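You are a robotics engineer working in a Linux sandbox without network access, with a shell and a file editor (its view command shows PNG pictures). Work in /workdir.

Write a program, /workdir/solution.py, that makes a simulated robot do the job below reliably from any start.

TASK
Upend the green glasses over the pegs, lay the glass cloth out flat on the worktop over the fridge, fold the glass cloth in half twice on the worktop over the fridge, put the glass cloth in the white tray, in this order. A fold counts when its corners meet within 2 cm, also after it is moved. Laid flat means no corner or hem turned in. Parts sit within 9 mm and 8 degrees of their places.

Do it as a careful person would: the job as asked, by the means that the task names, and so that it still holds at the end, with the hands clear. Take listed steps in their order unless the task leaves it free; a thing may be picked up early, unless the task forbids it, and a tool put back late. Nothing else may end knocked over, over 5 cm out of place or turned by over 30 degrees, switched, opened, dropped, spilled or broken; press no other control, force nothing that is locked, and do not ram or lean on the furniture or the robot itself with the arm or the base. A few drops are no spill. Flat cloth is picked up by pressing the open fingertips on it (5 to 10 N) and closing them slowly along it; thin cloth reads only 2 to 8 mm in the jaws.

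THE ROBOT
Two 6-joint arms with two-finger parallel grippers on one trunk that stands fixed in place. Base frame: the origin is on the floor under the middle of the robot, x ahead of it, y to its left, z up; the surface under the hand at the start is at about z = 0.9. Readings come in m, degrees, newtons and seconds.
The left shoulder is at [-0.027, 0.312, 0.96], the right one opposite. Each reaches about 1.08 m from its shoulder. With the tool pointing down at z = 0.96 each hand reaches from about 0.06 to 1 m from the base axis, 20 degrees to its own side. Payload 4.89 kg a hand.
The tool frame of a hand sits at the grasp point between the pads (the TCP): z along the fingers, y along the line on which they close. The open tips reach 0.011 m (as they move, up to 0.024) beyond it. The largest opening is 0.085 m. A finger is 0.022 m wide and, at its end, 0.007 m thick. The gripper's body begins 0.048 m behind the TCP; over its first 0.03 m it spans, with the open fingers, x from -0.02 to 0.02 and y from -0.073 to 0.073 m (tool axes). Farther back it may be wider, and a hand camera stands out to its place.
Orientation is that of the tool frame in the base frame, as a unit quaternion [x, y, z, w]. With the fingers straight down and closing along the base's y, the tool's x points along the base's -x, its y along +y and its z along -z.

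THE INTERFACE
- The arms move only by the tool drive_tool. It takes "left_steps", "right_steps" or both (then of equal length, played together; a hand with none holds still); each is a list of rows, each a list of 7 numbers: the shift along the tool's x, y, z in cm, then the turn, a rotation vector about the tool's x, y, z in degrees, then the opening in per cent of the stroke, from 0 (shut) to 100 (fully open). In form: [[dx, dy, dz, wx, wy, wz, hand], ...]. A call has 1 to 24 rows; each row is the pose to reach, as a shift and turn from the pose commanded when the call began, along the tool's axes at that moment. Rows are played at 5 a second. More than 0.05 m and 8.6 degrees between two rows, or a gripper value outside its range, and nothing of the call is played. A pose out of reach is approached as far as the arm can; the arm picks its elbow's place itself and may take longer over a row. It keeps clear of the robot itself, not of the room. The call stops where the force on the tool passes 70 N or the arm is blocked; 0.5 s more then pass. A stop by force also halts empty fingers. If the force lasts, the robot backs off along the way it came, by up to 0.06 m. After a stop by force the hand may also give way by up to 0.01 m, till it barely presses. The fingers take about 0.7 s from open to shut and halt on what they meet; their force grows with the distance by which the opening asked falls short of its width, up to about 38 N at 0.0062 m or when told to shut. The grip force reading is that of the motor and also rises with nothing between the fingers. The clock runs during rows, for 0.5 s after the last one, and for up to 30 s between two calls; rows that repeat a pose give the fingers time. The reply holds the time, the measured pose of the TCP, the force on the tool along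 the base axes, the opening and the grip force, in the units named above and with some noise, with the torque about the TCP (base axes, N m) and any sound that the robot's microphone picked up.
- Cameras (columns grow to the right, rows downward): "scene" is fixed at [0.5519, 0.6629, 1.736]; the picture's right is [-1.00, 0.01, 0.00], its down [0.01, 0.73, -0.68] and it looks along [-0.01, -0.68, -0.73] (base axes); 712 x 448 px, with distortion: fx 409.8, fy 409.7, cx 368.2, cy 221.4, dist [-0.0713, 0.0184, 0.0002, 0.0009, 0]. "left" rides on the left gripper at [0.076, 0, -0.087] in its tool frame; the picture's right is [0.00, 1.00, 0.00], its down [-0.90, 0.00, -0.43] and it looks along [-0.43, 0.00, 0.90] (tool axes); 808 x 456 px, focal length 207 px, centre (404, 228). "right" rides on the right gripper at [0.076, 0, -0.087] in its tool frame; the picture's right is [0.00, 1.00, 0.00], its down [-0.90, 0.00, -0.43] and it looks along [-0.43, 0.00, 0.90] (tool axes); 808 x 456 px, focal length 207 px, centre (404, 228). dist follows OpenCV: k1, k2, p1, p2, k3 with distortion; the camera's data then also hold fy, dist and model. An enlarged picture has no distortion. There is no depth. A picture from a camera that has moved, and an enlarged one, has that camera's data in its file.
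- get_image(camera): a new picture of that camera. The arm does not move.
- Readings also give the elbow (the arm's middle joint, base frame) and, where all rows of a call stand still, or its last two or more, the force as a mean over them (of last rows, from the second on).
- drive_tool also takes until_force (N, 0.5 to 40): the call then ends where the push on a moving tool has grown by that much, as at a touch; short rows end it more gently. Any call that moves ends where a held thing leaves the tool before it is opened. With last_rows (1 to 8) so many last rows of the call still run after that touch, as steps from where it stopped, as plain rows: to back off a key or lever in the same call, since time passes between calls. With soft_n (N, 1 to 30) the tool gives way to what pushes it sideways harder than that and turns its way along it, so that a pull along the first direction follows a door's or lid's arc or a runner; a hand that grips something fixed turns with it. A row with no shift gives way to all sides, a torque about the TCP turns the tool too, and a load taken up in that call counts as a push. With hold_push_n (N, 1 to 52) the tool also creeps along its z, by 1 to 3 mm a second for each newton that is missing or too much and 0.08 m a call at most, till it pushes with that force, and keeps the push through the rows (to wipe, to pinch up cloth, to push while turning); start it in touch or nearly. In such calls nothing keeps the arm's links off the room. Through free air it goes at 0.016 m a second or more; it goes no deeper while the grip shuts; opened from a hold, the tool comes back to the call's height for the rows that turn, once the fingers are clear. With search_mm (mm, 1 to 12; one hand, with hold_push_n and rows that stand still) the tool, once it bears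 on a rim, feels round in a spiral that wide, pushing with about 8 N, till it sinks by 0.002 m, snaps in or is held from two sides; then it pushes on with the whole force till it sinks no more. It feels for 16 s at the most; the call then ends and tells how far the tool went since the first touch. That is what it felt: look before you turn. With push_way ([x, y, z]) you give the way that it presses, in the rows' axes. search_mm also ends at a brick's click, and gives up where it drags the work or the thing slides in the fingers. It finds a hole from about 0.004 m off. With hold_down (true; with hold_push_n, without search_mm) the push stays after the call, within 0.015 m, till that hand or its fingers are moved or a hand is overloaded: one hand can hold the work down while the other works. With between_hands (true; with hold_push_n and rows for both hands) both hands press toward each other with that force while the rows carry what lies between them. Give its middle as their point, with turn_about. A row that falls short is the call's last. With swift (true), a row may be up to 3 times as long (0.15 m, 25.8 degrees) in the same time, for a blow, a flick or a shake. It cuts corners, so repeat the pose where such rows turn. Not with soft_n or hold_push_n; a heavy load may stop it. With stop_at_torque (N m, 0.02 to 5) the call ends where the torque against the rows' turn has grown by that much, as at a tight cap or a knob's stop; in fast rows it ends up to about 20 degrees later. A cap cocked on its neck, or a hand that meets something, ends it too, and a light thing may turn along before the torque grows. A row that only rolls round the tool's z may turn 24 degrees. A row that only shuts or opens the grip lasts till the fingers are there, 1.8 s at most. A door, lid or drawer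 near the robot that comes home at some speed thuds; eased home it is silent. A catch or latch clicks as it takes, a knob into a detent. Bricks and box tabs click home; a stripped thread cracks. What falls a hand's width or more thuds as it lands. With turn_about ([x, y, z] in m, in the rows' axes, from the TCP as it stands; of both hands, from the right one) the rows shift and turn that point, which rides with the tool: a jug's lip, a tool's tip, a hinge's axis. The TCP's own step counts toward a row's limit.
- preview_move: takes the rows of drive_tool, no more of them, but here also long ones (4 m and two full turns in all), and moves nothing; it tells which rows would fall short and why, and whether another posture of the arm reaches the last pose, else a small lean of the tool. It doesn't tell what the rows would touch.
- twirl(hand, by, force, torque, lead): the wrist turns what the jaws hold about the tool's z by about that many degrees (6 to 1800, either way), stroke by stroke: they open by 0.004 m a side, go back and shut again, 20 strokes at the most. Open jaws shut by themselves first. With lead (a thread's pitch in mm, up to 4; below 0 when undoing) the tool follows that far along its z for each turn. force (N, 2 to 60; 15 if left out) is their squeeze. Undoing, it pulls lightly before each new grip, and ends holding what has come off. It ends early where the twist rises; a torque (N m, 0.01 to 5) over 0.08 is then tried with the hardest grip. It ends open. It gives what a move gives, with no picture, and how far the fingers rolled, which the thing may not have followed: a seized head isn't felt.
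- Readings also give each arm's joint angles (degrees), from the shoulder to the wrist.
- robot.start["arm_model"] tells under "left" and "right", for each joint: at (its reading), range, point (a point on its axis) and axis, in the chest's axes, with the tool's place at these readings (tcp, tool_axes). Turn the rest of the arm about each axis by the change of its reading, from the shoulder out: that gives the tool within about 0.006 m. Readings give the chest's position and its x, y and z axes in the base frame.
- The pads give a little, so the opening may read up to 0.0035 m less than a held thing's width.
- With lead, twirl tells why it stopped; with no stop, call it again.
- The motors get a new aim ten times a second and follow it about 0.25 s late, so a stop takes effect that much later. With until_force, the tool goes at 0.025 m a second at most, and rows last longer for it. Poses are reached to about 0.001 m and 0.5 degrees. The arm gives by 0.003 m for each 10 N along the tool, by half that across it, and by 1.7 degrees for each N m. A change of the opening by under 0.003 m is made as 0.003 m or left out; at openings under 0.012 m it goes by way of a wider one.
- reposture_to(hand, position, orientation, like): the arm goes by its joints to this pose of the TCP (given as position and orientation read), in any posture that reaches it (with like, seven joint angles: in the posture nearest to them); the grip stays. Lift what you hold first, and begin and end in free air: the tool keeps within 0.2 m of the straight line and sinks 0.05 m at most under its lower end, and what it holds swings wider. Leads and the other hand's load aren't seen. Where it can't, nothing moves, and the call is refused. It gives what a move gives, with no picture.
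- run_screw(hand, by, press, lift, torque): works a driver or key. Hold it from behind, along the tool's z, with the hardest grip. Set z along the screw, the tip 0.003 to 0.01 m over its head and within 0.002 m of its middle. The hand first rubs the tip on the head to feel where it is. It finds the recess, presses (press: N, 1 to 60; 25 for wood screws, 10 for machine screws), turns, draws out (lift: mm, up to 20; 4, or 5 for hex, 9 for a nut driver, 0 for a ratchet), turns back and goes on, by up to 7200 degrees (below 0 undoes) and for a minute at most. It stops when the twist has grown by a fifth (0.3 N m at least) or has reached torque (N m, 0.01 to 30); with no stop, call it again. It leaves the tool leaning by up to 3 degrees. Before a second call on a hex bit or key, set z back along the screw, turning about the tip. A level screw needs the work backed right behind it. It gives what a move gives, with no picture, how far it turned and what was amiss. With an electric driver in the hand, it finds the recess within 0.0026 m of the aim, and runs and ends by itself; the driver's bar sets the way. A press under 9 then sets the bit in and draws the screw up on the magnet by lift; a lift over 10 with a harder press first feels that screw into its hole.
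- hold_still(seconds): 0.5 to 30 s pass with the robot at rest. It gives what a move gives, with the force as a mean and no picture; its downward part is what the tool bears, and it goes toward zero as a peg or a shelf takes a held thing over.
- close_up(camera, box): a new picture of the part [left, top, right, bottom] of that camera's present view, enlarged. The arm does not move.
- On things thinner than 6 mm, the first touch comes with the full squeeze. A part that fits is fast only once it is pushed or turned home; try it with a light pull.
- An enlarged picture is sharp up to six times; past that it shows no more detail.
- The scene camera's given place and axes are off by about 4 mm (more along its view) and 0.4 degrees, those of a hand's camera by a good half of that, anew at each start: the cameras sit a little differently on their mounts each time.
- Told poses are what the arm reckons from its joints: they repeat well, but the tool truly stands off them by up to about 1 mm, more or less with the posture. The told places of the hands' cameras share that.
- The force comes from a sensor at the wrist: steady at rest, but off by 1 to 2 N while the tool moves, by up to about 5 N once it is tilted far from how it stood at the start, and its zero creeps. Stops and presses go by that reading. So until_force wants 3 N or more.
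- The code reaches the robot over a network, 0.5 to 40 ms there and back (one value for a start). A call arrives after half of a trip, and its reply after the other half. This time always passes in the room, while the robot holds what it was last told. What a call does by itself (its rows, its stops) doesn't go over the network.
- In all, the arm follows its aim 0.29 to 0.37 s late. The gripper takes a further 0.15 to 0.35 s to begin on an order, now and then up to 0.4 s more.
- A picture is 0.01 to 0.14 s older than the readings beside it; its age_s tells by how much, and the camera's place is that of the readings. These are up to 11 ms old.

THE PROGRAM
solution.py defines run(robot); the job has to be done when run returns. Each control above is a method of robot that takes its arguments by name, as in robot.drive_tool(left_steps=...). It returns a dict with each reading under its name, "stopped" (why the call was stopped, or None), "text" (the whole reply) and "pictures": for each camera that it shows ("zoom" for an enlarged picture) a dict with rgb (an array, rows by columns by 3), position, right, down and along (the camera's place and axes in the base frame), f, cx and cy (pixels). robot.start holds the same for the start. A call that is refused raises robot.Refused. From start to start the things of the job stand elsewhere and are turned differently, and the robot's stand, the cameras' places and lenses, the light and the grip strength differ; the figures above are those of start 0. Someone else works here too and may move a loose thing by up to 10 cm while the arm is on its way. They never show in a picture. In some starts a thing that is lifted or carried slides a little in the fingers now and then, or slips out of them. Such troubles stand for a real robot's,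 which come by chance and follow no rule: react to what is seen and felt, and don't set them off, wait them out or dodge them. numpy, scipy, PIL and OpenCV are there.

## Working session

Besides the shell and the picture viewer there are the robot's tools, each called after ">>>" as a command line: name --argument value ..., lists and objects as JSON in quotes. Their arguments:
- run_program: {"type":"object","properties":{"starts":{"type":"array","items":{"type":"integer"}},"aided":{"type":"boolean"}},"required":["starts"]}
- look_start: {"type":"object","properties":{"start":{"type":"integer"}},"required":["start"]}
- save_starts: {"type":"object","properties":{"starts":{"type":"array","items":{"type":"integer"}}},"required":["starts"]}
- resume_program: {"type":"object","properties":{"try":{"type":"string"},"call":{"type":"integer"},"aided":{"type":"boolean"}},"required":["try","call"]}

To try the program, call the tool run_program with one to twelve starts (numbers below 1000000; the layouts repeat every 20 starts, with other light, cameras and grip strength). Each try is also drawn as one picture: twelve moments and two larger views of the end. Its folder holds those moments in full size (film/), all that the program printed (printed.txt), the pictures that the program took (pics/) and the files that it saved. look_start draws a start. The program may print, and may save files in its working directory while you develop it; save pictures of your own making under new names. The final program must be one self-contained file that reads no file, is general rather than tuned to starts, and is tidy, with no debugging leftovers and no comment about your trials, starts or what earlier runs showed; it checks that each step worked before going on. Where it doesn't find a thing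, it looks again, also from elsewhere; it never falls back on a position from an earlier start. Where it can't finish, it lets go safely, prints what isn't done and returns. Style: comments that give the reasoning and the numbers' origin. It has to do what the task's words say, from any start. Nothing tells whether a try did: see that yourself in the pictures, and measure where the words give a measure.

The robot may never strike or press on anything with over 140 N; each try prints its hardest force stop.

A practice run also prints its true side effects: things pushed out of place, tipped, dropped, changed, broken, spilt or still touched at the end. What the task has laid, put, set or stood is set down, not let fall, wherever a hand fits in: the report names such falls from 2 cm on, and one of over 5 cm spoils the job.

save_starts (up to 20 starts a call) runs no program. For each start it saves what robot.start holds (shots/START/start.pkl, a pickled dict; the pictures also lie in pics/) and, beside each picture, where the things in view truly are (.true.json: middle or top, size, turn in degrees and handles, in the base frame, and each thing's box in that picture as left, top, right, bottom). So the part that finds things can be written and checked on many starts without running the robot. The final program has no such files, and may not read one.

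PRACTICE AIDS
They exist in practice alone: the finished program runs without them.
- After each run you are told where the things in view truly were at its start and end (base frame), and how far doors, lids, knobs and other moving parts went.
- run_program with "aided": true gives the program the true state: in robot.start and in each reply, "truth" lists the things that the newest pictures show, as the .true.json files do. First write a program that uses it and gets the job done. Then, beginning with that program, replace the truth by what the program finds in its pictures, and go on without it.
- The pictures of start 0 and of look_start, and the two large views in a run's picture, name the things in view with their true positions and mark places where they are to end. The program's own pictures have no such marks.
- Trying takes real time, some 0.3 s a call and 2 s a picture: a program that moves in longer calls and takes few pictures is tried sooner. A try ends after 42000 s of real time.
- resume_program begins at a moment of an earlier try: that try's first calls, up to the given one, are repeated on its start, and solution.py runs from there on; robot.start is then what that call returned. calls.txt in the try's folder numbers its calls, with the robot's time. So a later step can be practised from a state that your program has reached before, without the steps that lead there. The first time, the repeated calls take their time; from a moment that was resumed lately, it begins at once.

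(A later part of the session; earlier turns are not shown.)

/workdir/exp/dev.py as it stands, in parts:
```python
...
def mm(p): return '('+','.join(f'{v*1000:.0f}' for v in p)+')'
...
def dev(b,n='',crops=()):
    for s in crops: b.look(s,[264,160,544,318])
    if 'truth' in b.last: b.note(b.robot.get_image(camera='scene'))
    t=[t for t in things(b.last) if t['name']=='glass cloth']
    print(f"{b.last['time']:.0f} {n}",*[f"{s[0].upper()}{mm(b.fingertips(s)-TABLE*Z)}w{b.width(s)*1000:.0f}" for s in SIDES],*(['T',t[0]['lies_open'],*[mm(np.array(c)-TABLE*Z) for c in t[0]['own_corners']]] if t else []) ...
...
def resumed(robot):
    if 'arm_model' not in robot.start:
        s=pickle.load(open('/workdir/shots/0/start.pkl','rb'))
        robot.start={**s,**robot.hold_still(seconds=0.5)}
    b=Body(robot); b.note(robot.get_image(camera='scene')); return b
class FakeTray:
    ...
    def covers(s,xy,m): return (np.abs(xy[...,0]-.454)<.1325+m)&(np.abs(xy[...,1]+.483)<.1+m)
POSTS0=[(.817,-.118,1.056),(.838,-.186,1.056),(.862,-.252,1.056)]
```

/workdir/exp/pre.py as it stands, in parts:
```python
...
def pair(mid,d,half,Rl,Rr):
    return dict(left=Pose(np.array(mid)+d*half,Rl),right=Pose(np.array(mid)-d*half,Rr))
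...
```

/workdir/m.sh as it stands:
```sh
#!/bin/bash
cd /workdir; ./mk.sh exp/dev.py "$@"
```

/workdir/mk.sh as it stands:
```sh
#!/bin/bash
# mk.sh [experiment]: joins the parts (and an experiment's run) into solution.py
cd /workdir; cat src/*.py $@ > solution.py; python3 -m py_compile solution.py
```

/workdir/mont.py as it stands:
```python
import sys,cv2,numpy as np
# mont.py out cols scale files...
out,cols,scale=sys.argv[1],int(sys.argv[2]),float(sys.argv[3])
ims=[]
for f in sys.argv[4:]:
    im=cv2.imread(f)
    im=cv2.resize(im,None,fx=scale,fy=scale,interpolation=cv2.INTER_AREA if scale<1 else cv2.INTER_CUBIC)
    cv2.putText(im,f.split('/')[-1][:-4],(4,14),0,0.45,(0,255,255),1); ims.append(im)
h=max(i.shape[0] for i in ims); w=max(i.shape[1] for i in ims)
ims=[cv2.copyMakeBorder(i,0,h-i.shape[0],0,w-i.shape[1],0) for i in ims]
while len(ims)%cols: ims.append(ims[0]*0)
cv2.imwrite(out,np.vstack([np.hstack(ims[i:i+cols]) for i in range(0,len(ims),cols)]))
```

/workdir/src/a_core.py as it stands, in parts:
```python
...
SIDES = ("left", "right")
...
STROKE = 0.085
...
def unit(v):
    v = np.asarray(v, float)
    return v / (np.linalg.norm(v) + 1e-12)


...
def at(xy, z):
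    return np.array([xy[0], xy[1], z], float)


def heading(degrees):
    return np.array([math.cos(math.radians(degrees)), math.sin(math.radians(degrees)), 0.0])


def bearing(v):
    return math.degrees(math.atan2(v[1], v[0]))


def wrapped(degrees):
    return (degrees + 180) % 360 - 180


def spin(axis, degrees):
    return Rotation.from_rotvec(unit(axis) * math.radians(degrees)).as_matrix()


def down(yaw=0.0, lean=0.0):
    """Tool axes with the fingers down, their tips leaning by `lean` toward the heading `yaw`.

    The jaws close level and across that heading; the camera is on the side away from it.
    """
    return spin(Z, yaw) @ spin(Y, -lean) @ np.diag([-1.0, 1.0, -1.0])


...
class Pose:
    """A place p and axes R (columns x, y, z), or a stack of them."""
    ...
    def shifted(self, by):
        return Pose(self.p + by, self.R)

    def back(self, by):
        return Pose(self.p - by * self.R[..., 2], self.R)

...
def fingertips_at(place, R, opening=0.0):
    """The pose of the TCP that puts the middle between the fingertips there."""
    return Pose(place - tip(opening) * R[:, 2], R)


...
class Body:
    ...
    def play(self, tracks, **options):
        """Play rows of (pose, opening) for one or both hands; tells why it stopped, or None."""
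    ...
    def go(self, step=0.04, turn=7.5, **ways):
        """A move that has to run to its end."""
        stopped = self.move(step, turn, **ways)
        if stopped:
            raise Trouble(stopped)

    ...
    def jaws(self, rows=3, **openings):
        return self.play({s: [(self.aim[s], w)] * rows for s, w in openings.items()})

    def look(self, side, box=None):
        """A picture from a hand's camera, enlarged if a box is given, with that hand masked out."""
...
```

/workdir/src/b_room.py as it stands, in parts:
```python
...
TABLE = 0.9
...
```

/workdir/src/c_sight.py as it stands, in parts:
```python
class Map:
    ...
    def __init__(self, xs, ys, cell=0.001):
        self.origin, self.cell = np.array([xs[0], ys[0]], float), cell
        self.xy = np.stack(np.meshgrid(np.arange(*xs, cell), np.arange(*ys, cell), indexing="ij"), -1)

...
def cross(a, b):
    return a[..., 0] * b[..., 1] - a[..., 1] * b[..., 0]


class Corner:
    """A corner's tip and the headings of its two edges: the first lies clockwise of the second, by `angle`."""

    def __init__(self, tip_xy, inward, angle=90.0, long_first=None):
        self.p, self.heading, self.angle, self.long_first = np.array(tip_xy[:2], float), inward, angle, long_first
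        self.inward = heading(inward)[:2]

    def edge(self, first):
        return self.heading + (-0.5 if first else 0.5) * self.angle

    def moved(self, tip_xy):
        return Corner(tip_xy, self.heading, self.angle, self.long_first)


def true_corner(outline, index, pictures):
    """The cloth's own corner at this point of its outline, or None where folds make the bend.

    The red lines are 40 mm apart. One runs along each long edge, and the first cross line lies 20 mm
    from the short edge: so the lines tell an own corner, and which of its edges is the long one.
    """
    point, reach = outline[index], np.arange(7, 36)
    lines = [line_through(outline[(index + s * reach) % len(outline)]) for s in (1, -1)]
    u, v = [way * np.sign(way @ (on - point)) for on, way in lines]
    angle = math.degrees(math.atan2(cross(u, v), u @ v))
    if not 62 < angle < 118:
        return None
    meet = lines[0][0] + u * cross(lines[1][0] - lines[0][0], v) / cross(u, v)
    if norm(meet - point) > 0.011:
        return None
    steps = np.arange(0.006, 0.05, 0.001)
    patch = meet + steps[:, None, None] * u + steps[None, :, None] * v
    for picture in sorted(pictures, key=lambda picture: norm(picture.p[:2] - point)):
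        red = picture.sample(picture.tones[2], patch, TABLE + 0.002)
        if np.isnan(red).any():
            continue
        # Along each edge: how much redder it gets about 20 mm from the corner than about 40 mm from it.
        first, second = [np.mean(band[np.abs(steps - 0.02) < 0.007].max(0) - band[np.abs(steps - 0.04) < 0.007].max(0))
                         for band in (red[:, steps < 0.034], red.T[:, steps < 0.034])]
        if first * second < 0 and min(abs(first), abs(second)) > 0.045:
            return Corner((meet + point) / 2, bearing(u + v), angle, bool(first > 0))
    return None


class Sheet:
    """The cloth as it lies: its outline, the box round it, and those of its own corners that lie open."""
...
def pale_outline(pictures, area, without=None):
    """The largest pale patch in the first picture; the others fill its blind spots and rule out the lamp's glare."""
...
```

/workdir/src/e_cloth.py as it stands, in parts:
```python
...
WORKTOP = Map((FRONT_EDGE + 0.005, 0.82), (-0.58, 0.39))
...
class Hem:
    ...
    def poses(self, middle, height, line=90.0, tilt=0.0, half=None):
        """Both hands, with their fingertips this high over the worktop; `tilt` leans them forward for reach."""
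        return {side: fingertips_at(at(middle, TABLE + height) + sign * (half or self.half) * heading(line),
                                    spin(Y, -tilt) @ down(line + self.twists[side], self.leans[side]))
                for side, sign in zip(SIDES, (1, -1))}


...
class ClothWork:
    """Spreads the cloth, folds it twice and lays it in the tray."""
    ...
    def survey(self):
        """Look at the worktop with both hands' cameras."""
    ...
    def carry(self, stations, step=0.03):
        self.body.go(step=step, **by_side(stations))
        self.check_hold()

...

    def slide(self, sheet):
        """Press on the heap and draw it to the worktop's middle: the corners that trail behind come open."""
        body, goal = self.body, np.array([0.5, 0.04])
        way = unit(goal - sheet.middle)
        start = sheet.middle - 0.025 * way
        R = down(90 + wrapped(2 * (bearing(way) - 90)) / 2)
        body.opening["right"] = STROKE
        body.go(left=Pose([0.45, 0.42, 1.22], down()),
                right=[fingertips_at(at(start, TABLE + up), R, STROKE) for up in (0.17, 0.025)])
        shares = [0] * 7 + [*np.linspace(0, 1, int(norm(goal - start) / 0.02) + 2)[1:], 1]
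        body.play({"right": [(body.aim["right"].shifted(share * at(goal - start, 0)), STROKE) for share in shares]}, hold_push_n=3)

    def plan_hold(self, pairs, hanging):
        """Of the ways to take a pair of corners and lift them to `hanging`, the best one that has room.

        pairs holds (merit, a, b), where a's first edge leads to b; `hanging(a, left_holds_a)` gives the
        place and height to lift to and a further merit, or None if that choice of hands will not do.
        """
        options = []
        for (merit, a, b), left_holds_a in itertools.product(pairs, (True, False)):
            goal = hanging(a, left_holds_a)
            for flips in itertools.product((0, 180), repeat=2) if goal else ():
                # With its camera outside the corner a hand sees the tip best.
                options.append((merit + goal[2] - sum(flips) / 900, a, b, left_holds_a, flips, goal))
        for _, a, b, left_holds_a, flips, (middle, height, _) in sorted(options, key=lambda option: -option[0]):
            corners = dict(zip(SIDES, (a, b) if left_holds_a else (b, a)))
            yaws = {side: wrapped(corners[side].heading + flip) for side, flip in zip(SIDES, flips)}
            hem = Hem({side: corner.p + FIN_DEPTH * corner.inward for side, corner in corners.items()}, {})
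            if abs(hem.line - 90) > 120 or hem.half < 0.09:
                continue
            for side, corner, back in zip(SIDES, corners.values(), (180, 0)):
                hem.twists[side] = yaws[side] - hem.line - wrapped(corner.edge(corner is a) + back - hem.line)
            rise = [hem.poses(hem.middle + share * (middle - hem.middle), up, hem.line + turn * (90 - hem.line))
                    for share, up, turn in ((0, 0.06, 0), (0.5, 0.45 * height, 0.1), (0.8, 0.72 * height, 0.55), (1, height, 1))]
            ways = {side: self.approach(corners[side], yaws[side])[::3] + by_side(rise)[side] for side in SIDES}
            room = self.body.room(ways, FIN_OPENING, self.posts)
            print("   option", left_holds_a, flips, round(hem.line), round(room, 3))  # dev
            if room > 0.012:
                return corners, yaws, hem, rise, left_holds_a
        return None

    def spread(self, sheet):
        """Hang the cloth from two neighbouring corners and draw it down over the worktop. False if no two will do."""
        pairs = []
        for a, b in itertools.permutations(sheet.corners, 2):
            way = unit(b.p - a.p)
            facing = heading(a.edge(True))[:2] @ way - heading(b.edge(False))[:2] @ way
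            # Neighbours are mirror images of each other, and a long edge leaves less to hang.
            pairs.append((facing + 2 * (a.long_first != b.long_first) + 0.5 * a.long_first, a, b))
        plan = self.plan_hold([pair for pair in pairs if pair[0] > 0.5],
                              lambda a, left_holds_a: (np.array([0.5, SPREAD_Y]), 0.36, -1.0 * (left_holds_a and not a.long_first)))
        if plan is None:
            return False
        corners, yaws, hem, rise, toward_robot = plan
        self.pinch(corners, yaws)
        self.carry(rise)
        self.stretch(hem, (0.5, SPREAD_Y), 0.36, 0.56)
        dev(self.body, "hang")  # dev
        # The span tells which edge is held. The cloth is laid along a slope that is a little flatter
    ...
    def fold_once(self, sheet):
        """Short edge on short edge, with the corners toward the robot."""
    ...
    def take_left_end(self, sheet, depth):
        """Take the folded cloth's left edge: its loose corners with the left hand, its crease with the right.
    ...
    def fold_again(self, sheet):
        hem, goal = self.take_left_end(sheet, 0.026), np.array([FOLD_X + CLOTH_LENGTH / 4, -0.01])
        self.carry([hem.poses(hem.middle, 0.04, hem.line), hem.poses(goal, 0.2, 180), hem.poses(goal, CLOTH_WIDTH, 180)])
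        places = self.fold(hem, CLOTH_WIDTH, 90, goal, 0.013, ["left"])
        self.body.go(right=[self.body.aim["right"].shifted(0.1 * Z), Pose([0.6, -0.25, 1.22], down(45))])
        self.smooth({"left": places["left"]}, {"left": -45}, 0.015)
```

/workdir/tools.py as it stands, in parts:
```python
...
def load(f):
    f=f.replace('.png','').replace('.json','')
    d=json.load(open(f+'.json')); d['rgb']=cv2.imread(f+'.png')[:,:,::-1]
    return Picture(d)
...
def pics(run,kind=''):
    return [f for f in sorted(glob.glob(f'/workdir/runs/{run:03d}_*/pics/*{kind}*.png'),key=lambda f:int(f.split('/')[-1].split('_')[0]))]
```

```bash
cd /workdir && cat exp/pre6.py exp/e2.py exp/e20.py
```

```text
class Tip:
    def __init__(s,p,d): s.p=np.array(p[:2],float); s.inward=unit(np.array(d[:2],float))
def retip(b,s,c,most=.03,pic=None):
    pic=pic or b.look(s)
    area=Map.around(c.p+0.02*c.inward,0.08); pale=paleness(pic,area)
    mask=cv2.morphologyEx((pale>0.55).astype(np.uint8),cv2.MORPH_OPEN,area.disc(0.002))
    o=outline_of(mask,area)
    if o is None: print('   no outline'); return c
    o=o[np.linalg.norm(o-c.p,axis=1)<most]
    if not len(o): print('   no tip'); return c
    t=o[np.argmin(o@c.inward)]; print('   retip',s,mm(c.p),mm(t)); return Tip(t-.001*c.inward,c.inward)
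def fins(b,C,yaws,depth=.024,w=.064,push=7,zp=.905):
    R={s:down(yaws[s]) for s in C}
    for s in C: b.opening[s]=w
    log(b,'hover',b.move(**{s:[tips(at(c.p+.03*c.inward,1.06),R[s]),tips(at(c.p+.03*c.inward,.99),R[s])] for s,c in C.items()}))
    C={s:retip(b,s,c) for s,c in C.items()}
    def pose(s,v): return tips(at(C[s].p+depth*C[s].inward,zp),R[s],v)
    b.move(**{s:[pose(s,w).shifted(.02*Z),pose(s,w)] for s in C})
    log(b,'pinch',b.play({s:[(pose(s,v),v) for v in [w]*4+list(np.linspace(w,.012,10)[1:])+[0,0]] for s in C},hold_push_n=push))
    if min(b.width(s) for s in C)<.0008: raise Trouble('empty')
def pat(b,C,depth=.022,push=4,z=.91,w=.056):
    R={s:down(yaw_near(np.array([-c.inward[1],c.inward[0]]),bearing(b.aim[s].R[:,0])+180)) for s,c in C.items()}
    for s in C: b.opening[s]=.012
    E={s:c.p+depth*c.inward for s,c in C.items()}
    b.move(**{s:[tips(at(E[s],.96),R[s]),tips(at(E[s],.95),R[s]),tips(at(E[s],z),R[s])] for s in C})
    b.play({s:[(tips(at(E[s],z),R[s],v),v) for v in [.012]*4+list(np.linspace(.012,w,7))] for s in C},hold_push_n=push)
    b.move(**{s:b.aim[s].shifted(.05*Z) for s in C})
def fingertips(b,s):
    P=b.pose(s); return P.p+P.R[:,2]*tip(0)
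class Hem:
    def __init__(h,b,R,out):
        h.b=b; h.R=R; h.out=out; h.half=norm(fingertips(b,'left')-fingertips(b,'right'))/2
        e=fingertips(b,'left')-fingertips(b,'right'); h.hand=np.sign(np.cross(heading(out),e)[2])
        h.mid=(fingertips(b,'left')+fingertips(b,'right'))[:2]/2
    def at(h,p,z,out,tilt=0,half=None):
        e=heading(out+90*h.hand); half=half or h.half
        return {s:Pose(at(p,TABLE+z)+k*half*e-tip(0)*R[:,2],R) for s,k in (('left',1),('right',-1)) for R in [spin(Y,-tilt)@spin(Z,out-h.out)@h.R[s]]}
    def go(h,L,step=.03,name='go'): log(h.b,name,h.b.move(step=step,**{s:[w[s] for w in L] for s in SIDES}))
    def stretch(h,p,z,out,most,tilt=0):
        b=h.b; P=h.at(p,z,out,tilt,most)
        st=b.play(b.tracks({s:[P[s]] for s in SIDES},0.003),until_force=3)
        h.half=norm(fingertips(b,'left')-fingertips(b,'right'))/2-.004; print('   span',round(2*h.half,3),st,b.force('left'),b.force('right'))
def rfold(b,hem,L,out,goal,K=.02,z=.008,stick=.018,use=SIDES,tilt=0):
    u=heading(out)[:2]; goal=np.array(goal,float); H=L-.02; e=heading(out+90*hem.hand)[:2]
    hem.go([hem.at(goal+.04*u,H+.03,out,tilt)],name='hang'); T(b,'hang')
    hem.go([hem.at(goal-.03*u,H-.03,out,tilt),hem.at(goal-(L/2+.035)*u,H-L/2-.015,out)],.025,'lower'); T(b,'laid')
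    sgn=dict(left=1,right=-1)
    B={s:Tip(goal+sgn[s]*(hem.half+.012)*e,-u-sgn[s]*e) for s in SIDES}
    def relook(most):
        for s in SIDES: B[s]=retip(b,s,B[s],most)
    def ret(back,hh):
        E={s:B[s].p+stick*B[s].inward for s in SIDES}; a=bearing(E['left']-E['right'])-90*hem.hand; a=out+(a-out+180)%360-180
        half=min(hem.half,norm(E['left']-E['right'])/2); m=(E['left']+E['right'])/2
        if len(use)==1: m=E[use[0]]-sgn[use[0]]*half*unit(E['left']-E['right'])
        return hem.at(m-back*heading(a)[:2],hh,a,0,half)
    relook(.07); top=L/2-.02-K/2
    hem.go([ret(top,top+K),ret(.045,.045+K)],.02,'return'); T(b,'near'); relook(.03)
    hem.go([ret(.012,.012+K)],.012,'close'); relook(.015)
    hem.go([ret(.002,.02),ret(0,z)],.012,'down'); T(b,'down'); crop(b,'right'); crop(b,'left')
    P={s:b.aim[s] for s in SIDES}
    b.play({s:[(P[s].back(tip(v)-tip(0)),v) for v in np.linspace(.012,.045,5)] for s in SIDES})
    lift(b,.05,.025); T(b,'released')
    return B
def carry(b,hem,tray):
    tx,ty=tray; mid=hem.mid; R=hem.R
    hem.go([hem.at(mid,.04,hem.out),hem.at(mid-[0,.08],.2,hem.out)],name='up'); T(b,'hanging')
    def put(p,Rl,Rr): return {s:Pose(p+k*hem.half*X-tip(0)*R_[:,2],R_) for s,k,R_ in (('left',-1,Rl),('right',1,Rr))}
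    def att(lean,lr):
        return (spin(np.cross(heading(-80),Z),lean)@down(-60), spin(np.cross(heading(-125),Z),lr)@down(60))
    hem.go([put(at((tx,-.2),1.11),*att(30,20)),put(at((tx,ty-.082),1.11),*att(55,55))],name='over'); T(b,'over')
    hem.go([put(at((tx,ty-.082),1.06),*att(55,55)),put(at((tx,ty+.02),.96),*att(35,42)),put(at((tx,ty+.062),.918),*att(28,35))],.02,'lay'); T(b,'laid')
    b.jaws(left=0.024,right=0.024); print(b.force('left'),b.force('right'))
    log(b,'off',b.move(step=0.02,**{s:b.aim[s].back(0.1) for s in SIDES}))
    log(b,'off',b.move(left=[b.aim['left'].shifted([0,.2,.1]),Pose([.45,.1,1.2],down())]))
    b.move(right=[Pose([.55,-.3,1.2],down(60)),Pose([.5,-.4,1.2],down())]); b.look('right',[204,20,604,245]); T(b,'end')
def flatten(b):
    b.move(right=Pose([.62,-.45,1.2],down(60)))
    b.move(left=Pose([.42,-.1,1.15],down(45)))
    fins(b,dict(left=Tip((.364,-.347),(1,1))),dict(left=45)); T(b,'one')
    b.move(left=[b.aim['left'].shifted(.07*Z),tips([.37,-.14,1.0],down(30,15))]); C=T(b,'aside')
    fins(b,dict(right=Tip(C[1],(-1,1))),dict(right=135)); T(b,'two')
    b.move(right=b.aim['right'].shifted(.09*Z))
    hem=Hem(b,dict(left=down(45),right=down(135)),-90); hem.half=.17
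    hem.go([hem.at((.5,-.12),.16,-125),hem.at((.52,.06),.3,-180),hem.at((.55,.06),.36,-180,0,.18)]); hem.half=.18
    hem.stretch((.55,.06),.36,-180,.23); T(b,'hang'); b.look('right')
    hem.go([hem.at((.73,.06),.35,-180,18),hem.at((.68,.06),.28,-180,15),hem.at((.42,.06),.05,-180),hem.at((.365,.06),.007,-180)],name='lay'); T(b,'laid')
    P={s:b.aim[s] for s in SIDES}
    b.play({s:[(P[s].back(tip(v)-tip(0)),v) for v in np.linspace(.012,.045,5)] for s in SIDES}); lift(b,.05,.025); T(b,'released')
    pat(b,{s:Tip(fingertips(b,s)[:2]-.018*heading(y)[:2],heading(y)) for s,y in (('left',-45),('right',45))},z=.907); T(b,'patted')
def corner_of(S,i):
    c=S.corners[i]; return Tip(c.tip,heading(S.yaw-45+90*i))
def fold1(b,S):
    b.move(right=Pose([.42,-.05,1.15],down(-45)),left=Pose([.63,.3,1.15],down(-90)))
    C=dict(left=corner_of(S,3),right=corner_of(S,0)); yaws={s:bearing(c.inward) for s,c in C.items()}
    fins(b,C,yaws); T(b,'pinched'); crop(b,'right'); crop(b,'left')
    hem=Hem(b,{s:down(y) for s,y in yaws.items()},90+S.yaw)
    hem.go([hem.at(hem.mid,.04,hem.out),hem.at((.5,.12),.2,hem.out),hem.at((.46,.03),.32,135),hem.at((.42,-.04),.44,180)])
    hem.stretch((.42,-.04),.44,180,.16)
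    B=rfold(b,hem,.44,180,(.36,-.04)); pat(b,B); T(b,'patted')
def both(b,S,depth,zp):
    b.move(right=Pose([.62,-.25,1.2],down(45)),left=Pose([.42,.12,1.15],down(-45)))
    C=dict(left=corner_of(S,0),right=corner_of(S,3)); yl,yr=bearing(C['left'].inward),bearing(-C['right'].inward)
    fins(b,dict(left=C['left']),dict(left=yl),depth,zp=zp); crop(b,'left')
    p=fingertips(b,'left'); R=down(yl,22); b.move(left=Pose(p+.006*Z-tip(0)*R[:,2],R))
    fins(b,dict(right=C['right']),dict(right=yr),depth,zp=zp); T(b,'pinched'); crop(b,'right')
    return Hem(b,dict(left=R,right=down(yr)),90+S.yaw)
def fold2(b,S):
    hem=both(b,S,.026,.908); x=.465
    hem.go([hem.at(hem.mid,.04,hem.out),hem.at((x,0),.2,90),hem.at((x,0),.32,90)])
    hem.stretch((x,0),.32,90,.11)
    B=rfold(b,hem,.32,90,(x,-.01),z=.013,use=('left',))
    b.move(right=[b.aim['right'].shifted(.1*Z),Pose([.6,-.25,1.2],down(45))])
    pat(b,dict(left=B['left']),z=.915); T(b,'patted')
MEETING = Pose([0.55, -0.02, 1.06], down(-70, 52))
UPWARD = -MEETING.R[:, 0]
ACROSS = np.cross(UPWARD, MEETING.R[:, 2])
MEETING_AXES = np.array([ACROSS, np.cross(UPWARD, ACROSS), UPWARD]).T
def meet(lean, off=0.0):
    return Pose(MEETING.p + UPWARD * (GLASS_HEIGHT / 2 - GRIP_DEPTH + off), MEETING_AXES @ down(0, lean))
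def rolled(a): return Pose(MEETING.p, MEETING.R @ spin(Z, -a))
def run(robot):
    b = Body(robot)
    def log(n,st=None):
        print(f"{b.last['time']:.1f} {n} {st} L w={b.width('left')} F={b.force('left')} R w={b.width('right')} F={b.force('right')} err",[np.round((b.pose(s).p-b.aim[s].p)*1000,1).tolist() for s in SIDES])
        if st and n!='down': print(b.last['text']); raise Trouble(st)
    T=robot.start['truth']; T=T['things'] if isinstance(T,dict) else T
    st=[(*t['centre'][:2],1.04) for t in T if 'juice' in t['name']]
    bd=[t for t in T if t['name']=='peg board'][0]
    pegs=[(*(np.array(bd['centre'])+k*heading(bd['yaw']))[:2],BOARD_TOP+.14) for k in PEG_STEPS]
    b.move(left=Pose([0.45,0.2,1.2],down(-30,20)))
    b.move(left=MEETING.back(0.12))
    for p,R in [((0.62,-0.33,1.24),down(0,0)),((0.70,-0.2,1.22),down(-50,10)),((0.72,-0.3,1.22),down(40,0)),((0.62,-0.1,1.2),down(-45,35))]:
        b.move(right=Pose(p,R)); b.look('right'); b.look('right',[202,40,606,268])
    b.move(right=Pose(HUB,down()))
    arm=b.arms['right']; qh=b.joints('right')
    takes=[Approaches(arm,qh,p,p[2],TAKE_OPENING) for p in st]; puts=[Approaches(arm,qh,p,p[2],LEAVE_OPENING) for p in pegs]
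    others=[]
    while st:
        i,j=plan_order(takes,puts,st,pegs,others)
        g=st.pop(i); A=takes.pop(i).best(st+others); pg=pegs.pop(j); B=puts.pop(j).best(st+others); others.append(pg)
        print('glass',g,A,'peg',pg,B)
        b.opening['right']=TAKE_OPENING; b.opening['left']=TAKE_OPENING
        R=down(*A[2:]); over=Pose(at(g,CARRY),R)
        log('over',b.move(right=[Pose(HUB,down(0,A[3])),over,Pose(at(g,1.09),R)]))
        b.look('right')
        log('down',b.play(b.tracks({'right':[Pose(at(g,1.04-GRIP_DEPTH),R)]},0.01),until_force=6))
        log('shut',b.jaws(right=0.038,rows=4))
        log('up',b.move(right=[over,Pose(HUB,down(0,A[3])),meet(A[3],0.03),meet(A[3])]))
        b.look('left'); b.look('right')
        log('left in',b.move(left=[MEETING.back(0.04),MEETING],step=0.02))
        log('left shut',b.jaws(left=0.038,rows=4))
        log('right open',b.jaws(right=TAKE_OPENING))
        log('right off',b.move(right=[meet(A[3],0.09),meet(B[3],0.09)]))
        log('roll',b.move(left=[rolled(90),rolled(180)],turn=15))
        b.look('left'); b.look('right')
        log('right in',b.move(right=meet(B[3]),step=0.02))
        log('right shut',b.jaws(right=0.038,rows=4))
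        log('left open',b.jaws(left=TAKE_OPENING))
        log('left off',b.move(left=rolled(180).back(0.12)))
        log('left off',b.move(left=[rolled(90).back(0.12),MEETING.back(0.12)],turn=15))
        b.look('left'); b.look('right')
        R=down(*B[2:]); over=Pose(at(pg,CARRY),R)
        log('over peg',b.move(right=[meet(B[3],0.03),Pose(HUB,down(0,B[3])),over,Pose(at(pg,PEG_TOP+0.14-GRIP_DEPTH+0.012),R)]))
        b.look('right')
        log('down',b.play(b.tracks({'right':[Pose(at(pg,BOARD_TOP+0.14-GRIP_DEPTH-0.008),R)]},0.005),until_force=5)); print(b.last['text'][:200], b.pose('right').p)
        log('open',b.jaws(right=LEAVE_OPENING))
        log('up',b.move(right=[over,Pose(HUB,down(0,B[3]))]))
    b.move(right=Pose([0.62,-0.33,1.24],down())); b.look('right'); b.look('right',[202,40,606,268]); b.look('scene')
    b.move(right=Pose(HUB,down()))
def slide(b,p,q,R,push=3,z=.925):
    b.opening['right']=.085
    b.move(right=[tips(at(p,1.05),R,.085),tips(at(p,z),R,.085)])
    n=int(norm(q-p)/.02)+1
    log(b,'slide',b.play({'right':[(tips(at(p+(q-p)*t,z),R,.085),.085) for t in [0]*7+list(np.linspace(0,1,n+1)[1:])+[1]]},hold_push_n=push))
    b.move(right=b.aim['right'].shifted(.12*Z))
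def run(robot):
    b=setup(robot); T(b)
    slide(b,np.array([.48,-.30]),np.array([.48,-.06]),down(90)); T(b,'slid')
    b.opening['right']=0
    b.move(right=Pose([.53,-.1,1.12],down(0)))
    b.look('right',[204,20,604,245]); T(b)
```

```bash
cd /workdir && python3 mont.py v/m.png 3 0.7 runs/032_start0/pics/{189_zoom,199_zoom,209_zoom,210_zoom,215_scene,218_scene,228_zoom,229_zoom,230_scene}.png
```

```text
(no output)
```

View /workdir/v/m.png

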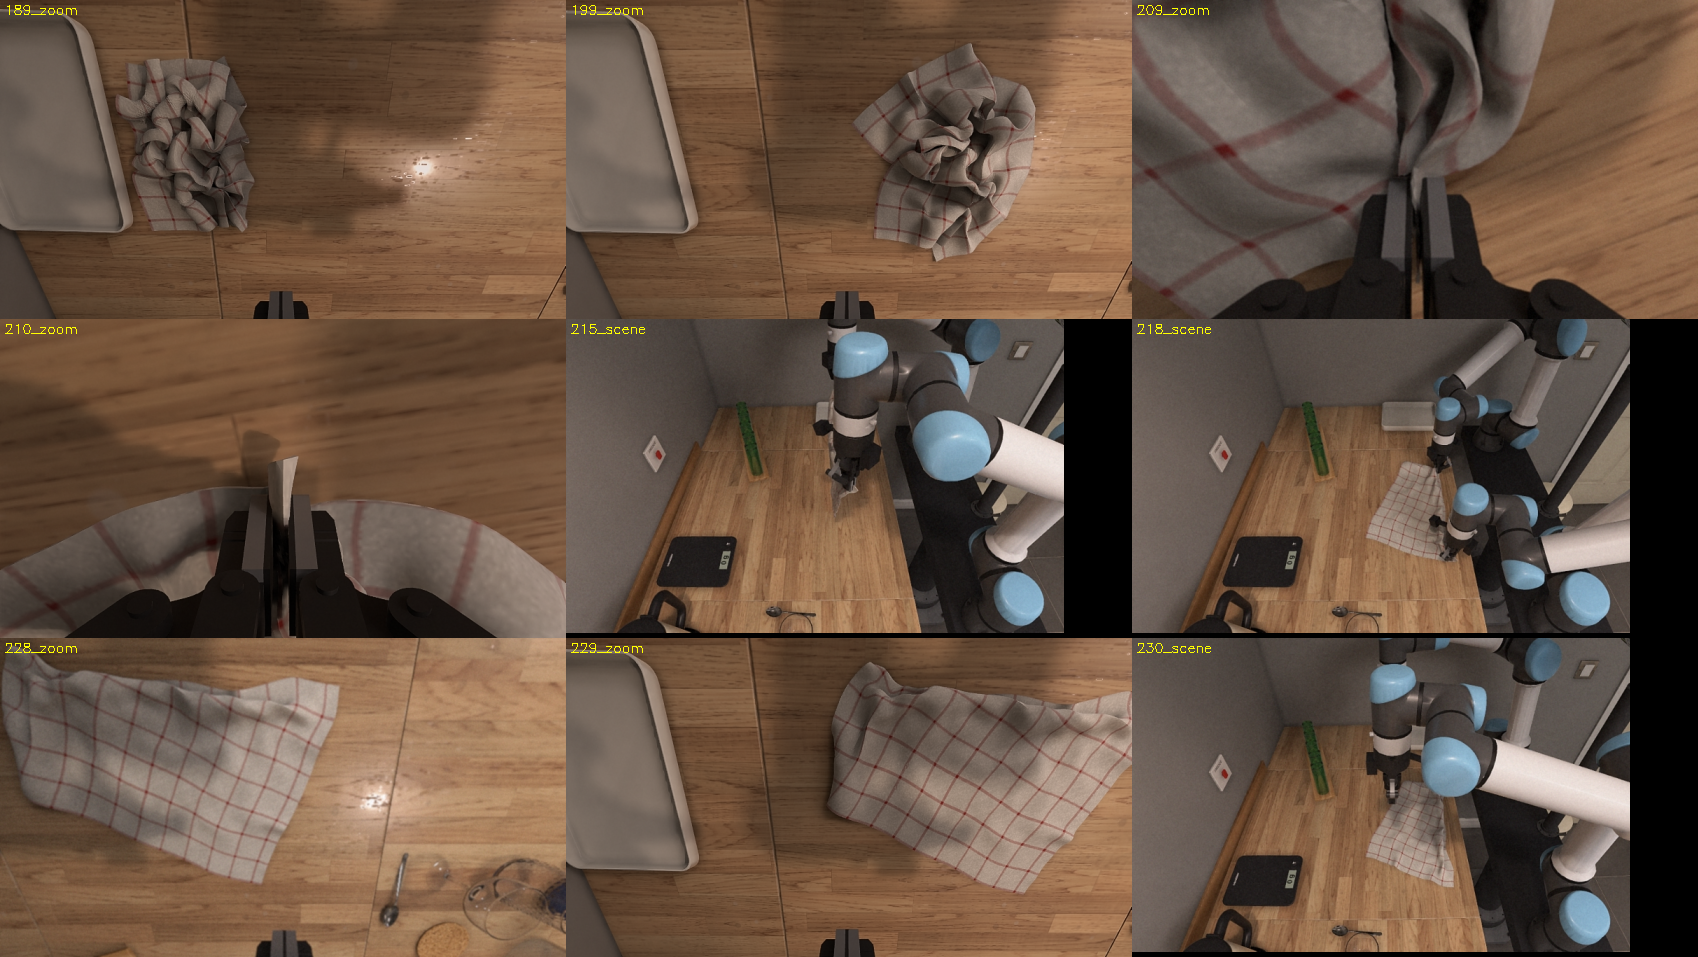

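```bash
cd /workdir && python3 - <<'E'
import re
s=open('src/c_sight.py').read()
s=s.replace('''    def __init__(self, tip_xy, inward, angle=90.0, long_first=None):
        self.p, self.heading, self.angle, self.long_first = np.array(tip_xy[:2], float), inward, angle, long_first
        self.inward = heading(inward)[:2]
''','''    def __init__(self, tip_xy, inward, angle=90.0, long_first=None, free=0.0):
        self.p, self.heading, self.angle = np.array(tip_xy[:2], float), inward, angle
        self.long_first, self.free, self.inward = long_first, free, heading(inward)[:2]
''')
s=s.replace('''        return Corner(tip_xy, self.heading, self.angle, self.long_first)''','''        return Corner(tip_xy, self.heading, self.angle, self.long_first, self.free)''')
s=s.replace('''    """A corner's tip and the headings of its two edges: the first lies clockwise of the second, by `angle`."""
''','''    """A corner's tip and the heading into it; its first edge lies clockwise of the second, by `angle`.

    `free` is how far both edges run straight, which tells how much of it lies open.
    """
''')
s=s.replace('''            return Corner((meet + point) / 2, bearing(u + v), angle, bool(first > 0))''','''            edges = [outline[(index + s * np.arange(7, 90)) % len(outline)] - meet for s in (1, -1)]
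            free = min((edge @ way)[np.cumsum(np.abs(cross(edge, way)) > 0.007) == 0].max(initial=0)
                       for edge, way in zip(edges, (u, v)))
            return Corner((meet + point) / 2, bearing(u + v), angle, bool(first > 0), free)''')
open('src/c_sight.py','w').write(s)
s=open('exp/dev.py').read()
s=s.replace("""{'L' if c.long_first else 'S'}\"""","""{'L' if c.long_first else 'S'}{c.free*1000:.0f}\"""")
open('exp/dev.py','w').write(s)
E
cat > t_s.py <<'E'
from tools import *
import sys
exec(open('exp/dev.py').read())
for a,b_ in [(188,189),(198,199),(228,229)]:
    P=[load(f'runs/032_start0/pics/{n}_zoom') for n in (a,b_)]
    o=pale_outline(P,WORKTOP,FakeTray().covers(WORKTOP.xy,.035)); S=Sheet(o,P)
    print(round(S.area/.44/.32,3),mm(S.middle),[f"{mm(c.p)}{c.heading:.0f}{'L' if c.long_first else 'S'}{c.free*1000:.0f}" for c in S.corners])
E
python3 t_s.py; cat runs/031_start0/printed.txt; python3 mont.py v/m.png 2 0.8 runs/031_start0/pics/*zoom.png
```

```text
0.239 (476,-268) ['(370,-348)53L51', '(451,-191)-103L28']
0.401 (497,14) ['(343,12)-9S61', '(431,-134)87L86', '(604,-94)131S62', '(649,17)153L34']
0.657 (424,43) ['(635,171)-152S91', '(359,286)-52L52']
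   T  0.948 0.28 (364,-347,1) (594,-361,3) (588,-199,1) (357,-215,1)
287 slide  L (518,69,1133) w=74.1 R (480,-61,919) w=84.6
   T slid 0.95 0.52 (363,-297,1) (637,-135,3) (630,-37,7) (352,-142,1)
   T  0.95 0.52 (363,-297,1) (637,-135,3) (630,-37,7) (352,-142,1)
```

View /workdir/v/m.png

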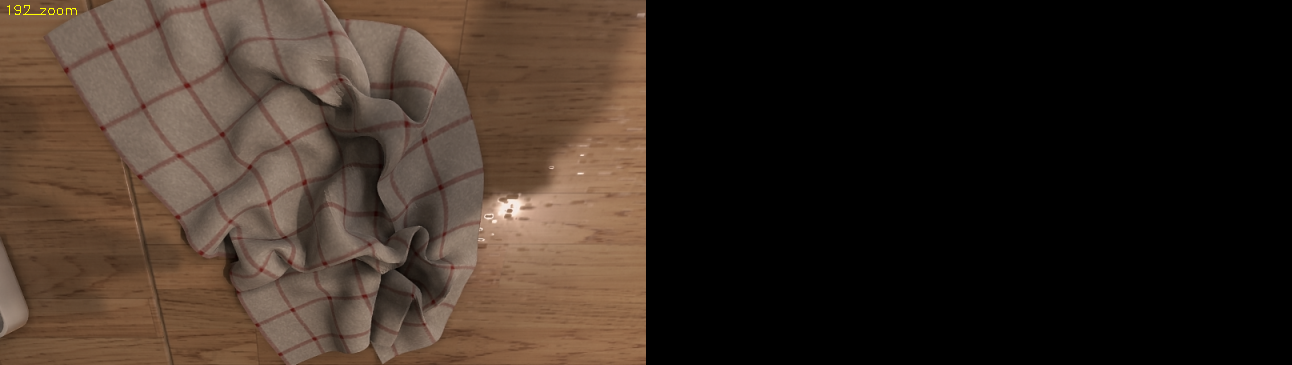

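```bash
cd /workdir && python3 - <<'E'
s=open('src/e_cloth.py').read()
old=s[s.index('    def slide(self, sheet):'):s.index('    def plan_hold')]
new='''    def slide(self, sheet):
        """Press on the heap and draw it toward the worktop's middle: the corners that trail behind come open.

        Beyond about 0.24 m, half the cloth's diagonal, they would be drawn together again.
        """
        body, way = self.body, unit(np.array([0.49, 0.04]) - sheet.middle)
        start = sheet.middle - 0.03 * way
        R = down(90 + wrapped(2 * (bearing(way) - 90)) / 2)
        body.opening["right"] = STROKE
        body.go(left=Pose([0.45, 0.42, 1.22], down()),
                right=[fingertips_at(at(start, TABLE + up), R, STROKE) for up in (0.17, 0.025)])
        lengths = [0] * 7 + [*np.linspace(0.02, 0.24, 12), 0.24]
        body.play({"right": [(body.aim["right"].shifted(length * at(way, 0)), STROKE) for length in lengths]}, hold_push_n=3)

'''
s=s.replace(old,new)
s=s.replace('''            pairs.append((facing + 2 * (a.long_first != b.long_first) + 0.5 * a.long_first, a, b))
        plan = self.plan_hold([pair for pair in pairs if pair[0] > 0.5],
                              lambda''','''            if facing + 2 * (a.long_first != b.long_first) > 1.5 and min(a.free, b.free) > 0.03:
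                pairs.append((facing + 0.5 * a.long_first + 40 * min(a.free, b.free, 0.07), a, b))
        plan = self.plan_hold(pairs, lambda''')
s=s.rstrip('\n')+'''

    # Into the tray

    def put_in_tray(self, sheet):
        """Carry the packet by its open edge, so that its corners stay together, and lay it in from the wall's side.

        The wall is 0.12 m from the tray's middle, so both hands lean away from it.
        """
        body, tray = self.body, self.tray
        hem = self.take_left_end(sheet, 0.032)
        along, across = heading(tray.yaw), heading(tray.yaw + 90)

        def hands(middle, height, left_lean, right_lean):
            axes = {"left": spin(np.cross(heading(-80), Z), left_lean) @ down(-60),
                    "right": spin(np.cross(heading(-125), Z), right_lean) @ down(60)}
            return {side: fingertips_at(at(middle, TABLE + height) - sign * hem.half * along, axes[side])
                    for side, sign in zip(SIDES, (1, -1))}

        def over(aside, *rest):
            return hands(at(tray.middle, 0) + aside * across, *rest)

        self.carry([hem.poses(hem.middle, 0.04, hem.line), hem.poses(hem.middle - (0, 0.08), 0.2, hem.line)])
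        dev(body, "hanging")  # dev
        self.carry([over(0.28, 0.21, 30, 20), over(-0.082, 0.21, 55, 55)])
        dev(body, "over")  # dev
        self.carry([over(-0.082, 0.16, 55, 55), over(0.02, 0.06, 35, 42), over(0.062, 0.018, 28, 35)], 0.02)
        dev(body, "laid")  # dev
        body.jaws(left=0.024, right=0.024)
        body.go(step=0.02, **{side: body.aim[side].back(0.1) for side in SIDES})
        body.go(left=[body.aim["left"].shifted([0, 0.2, 0.1]), Pose([0.45, 0.15, 1.2], down())])
        body.go(right=[Pose([0.55, -0.3, 1.2], down(60)), Pose([0.5, -0.4, 1.2], down())])
        body.look("right", [204, 20, 604, 245])  # dev
        dev(body, "end")  # dev
'''
open('src/e_cloth.py','w').write(s)
E
cat > exp/e22.py <<'E'
def run(robot):
    b=resumed(robot); W=ClothWork(b,FakeTray(),POSTS0)
    S=W.survey(); W.slide(S); S=W.survey()
    for i in range(3):
        assert W.spread(S)
        S=W.survey()
        if S.area/.44/.32>.94 and len(S.corners)==4: break
    else: return
    W.fold_once(S); S=W.survey()
    W.fold_again(S); S=W.survey()
    W.put_in_tray(S)
E
./m.sh exp/e22.py
```

```text
(no output)
```

>>> resume_program --try "006_start0" --call 150 --aided true

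```text
start 0: the program crashed; ended at 398 s after 68 calls; force stops 0; side effects: none; picture: runs/033_start0/film.png
truly, at the start (base frame, m): peg board middle [0.861, -0.254, 0.947], turned -72.0 degrees; green juice glass middle [0.638, -0.128, 0.97], turned -93.0 degrees; green juice glass middle [0.671, -0.285, 0.97], turned -112.0 degrees; green juice glass middle [0.689, -0.37, 0.97], turned -83.0 degrees; green juice glass middle [0.68, -0.442, 0.97], turned -90.0 degrees; green juice glass middle [0.675, -0.522, 0.97], turned -99.0 degrees; glass cloth middle [0.473, -0.271, 0.916], its own corners [[0.364, -0.347, 0.901], [0.594, -0.361, 0.903], [0.588, -0.199, 0.901], [0.357, -0.215, 0.901]], 28% lying open; worktop over the fridge top [0.57, 0.06, 0.9], turned -90.0 degrees; cloth tray top [0.454, -0.483, 0.904], turned -1.0 degrees; white tray middle [0.454, -0.483, 0.915], turned -1.0 degrees
truly, at the end (base frame, m): peg board middle [0.86, -0.254, 0.947], turned -72.0 degrees; green juice glass middle [0.817, -0.118, 0.986], turned -147.0 degrees; green juice glass middle [0.838, -0.186, 0.986], turned -127.0 degrees; green juice glass middle [0.862, -0.252, 0.986], turned 161.0 degrees; glass cloth middle [0.586, 0.164, 0.903], its own corners [[0.819, 0.291, 0.91], [0.426, 0.312, 0.901], [0.356, 0.029, 0.904], [0.795, 0.02, 0.904]], 94% lying open; worktop over the fridge top [0.57, 0.06, 0.9], turned -90.0 degrees; cloth tray top [0.454, -0.483, 0.904], turned -1.0 degrees; kitchen scale tare button middle [0.864, 0.205, 0.919], slid to -0.0 (shut 0.0, open 0.002); teaspoon middle [0.65, 0.415, 0.907], turned -4.0 degrees; kitchen scale middle [0.95, 0.26, 0.909], turned -90.0 degrees; kettle switch middle [0.834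, 0.492, 0.938], turned to 0.0 degrees (shut 0.0, open 14.0); kettle lid middle [0.931, 0.544, 1.115], turned to -0.0 degrees (shut 0.0, open 82.0); small wine glass middle [0.62, 0.495, 0.976], turned -90.0 degrees; fridge wall switch middle [1.084, 0.0, 1.125], turned to -0.0 degrees (shut 0.0, open 14.0); kettle middle [0.93, 0.516, 1.014], turned -90.0 degrees; coaster middle [0.765, 0.53, 0.903], turned -82.0 degrees
truly, parts that move: kitchen scale tare button slides from 0 (shut) to 2 (open) mm: -0 at the start, -0 to -0 on the way, -0 at the end; kettle switch turns from 0 (shut) to 14 (open) degrees: 0 at the start, 0 to 0 on the way, 0 at the end; kettle lid turns from 0 (shut) to 82 (open) degrees: -0 at the start, -0 to -0 on the way, -0 at the end; fridge wall switch turns from 0 (shut) to 14 (open) degrees: -0 at the start, -0 to -0 on the way, -0 at the end
   S 0.239 (129,224,149,225) (370,-348)53L51 (451,-191)-104L27
284 survey L(550,210,316)w0 R(540,-141,306)w0 T 0.28 (364,-347,1) (594,-361,3) (588,-199,1) (357,-215,1)
   S 0.405 (179,233,188,289) (385,-229)74L72 (611,-166)142S89 (644,-37)163L36 (327,-58)-27S51
300 survey L(550,209,315)w0 R(540,-140,306)w0 T 0.43 (384,-226,1) (614,-166,3) (644,-34,8) (349,-71,1)
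   option True (0, 0) 195 -0.024
   option False (0, 0) 15 -1.0
   option True (0, 180) 195 -1.0
   option True (180, 0) 195 -1.0
   option False (0, 180) 15 -1.0
   option False (180, 0) 15 0.039
   tip (611,-166) (613,-163)
   tip (385,-229) (386,-227)
316 pinched L(594,-149,0)w2 R(394,-203,1)w3 T 0.4 (388,-223,22) (612,-173,1) (647,-31,9) (349,-72,1)
   span 0.376 [ 0.5 -1.6 -0.8] [0.  2.2 0.2]
329 hang L(499,262,359)w2 R(500,-122,360)w3 T 0.13 (514,-134,381) (527,271,360) (526,272,99) (484,-127,96)
335 laid L(665,259,7)w2 R(665,-117,7)w3 T 0.78 (678,-130,28) (692,268,7) (462,273,2) (382,-118,1)
   S 0.82 (383,296,406,281) (380,-119)52S80 (675,-142)127L52
354 survey L(550,211,315)w0 R(540,-139,305)w0 T 0.85 (677,-138,6) (688,265,3) (463,273,2) (382,-118,1)
   option False (0, 0) -5 -1.0
   option False (0, 180) -5 -1.0
   option False (180, 0) -5 0.045
   tip (675,-142) (677,-138)
   tip (380,-119) (385,-121)
370 pinched L(661,-119,1)w3 R(400,-100,2)w2 T 0.82 (669,-131,26) (684,278,2) (446,272,6) (398,-101,10)
   span 0.277 [ 0.2 -0.3 -0.5] [0.1 2.3 0. ]
376 hang L(501,213,355)w3 R(499,-72,357)w2 T 0.2 (510,225,381) (513,261,1) (368,26,4) (499,-71,366)
384 laid L(775,290,7)w3 R(777,10,8)w2 T 0.92 (784,302,33) (427,306,1) (347,28,4) (775,12,17)
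Traceback (most recent call last):
  File "solution.py", line 901, in run
    S=W.survey()
  File "solution.py", line 606, in survey
    body.go(**{side: raised})
    ~~~~~~~^^^^^^^^^^^^^^^^^^
  File "solution.py", line 317, in go
    raise Trouble(stopped)
<run_path>.Trouble: the right hand fell short
```

```bash
cd /workdir && ls runs/033_start0/pics/*.png | xargs -n1 basename | tr '\n' ' ' && python3 mont.py v/m.png 3 0.7 $(python3 -c "
from tools import *
print(*pics(33,'zoom')[2:])") runs/033_start0/film/*11* && ls runs/033_start0/film
```

```text
184_scene.png 188_zoom.png 189_zoom.png 190_scene.png 196_zoom.png 198_zoom.png 199_scene.png 201_left.png 202_right.png 204_left.png 205_right.png 209_zoom.png 210_zoom.png 211_scene.png 215_scene.png 218_scene.png 228_zoom.png 229_zoom.png 230_scene.png 232_left.png 233_right.png 235_left.png 236_right.png 239_zoom.png 240_zoom.png 241_scene.png 244_scene.png 247_scene.png 00_276s.png
01_277s.png
02_300s.png
03_300s.png
04_316s.png
05_316s.png
06_335s.png
07_354s.png
08_354s.png
09_370s.png
10_384s.png
11_398s.png
```

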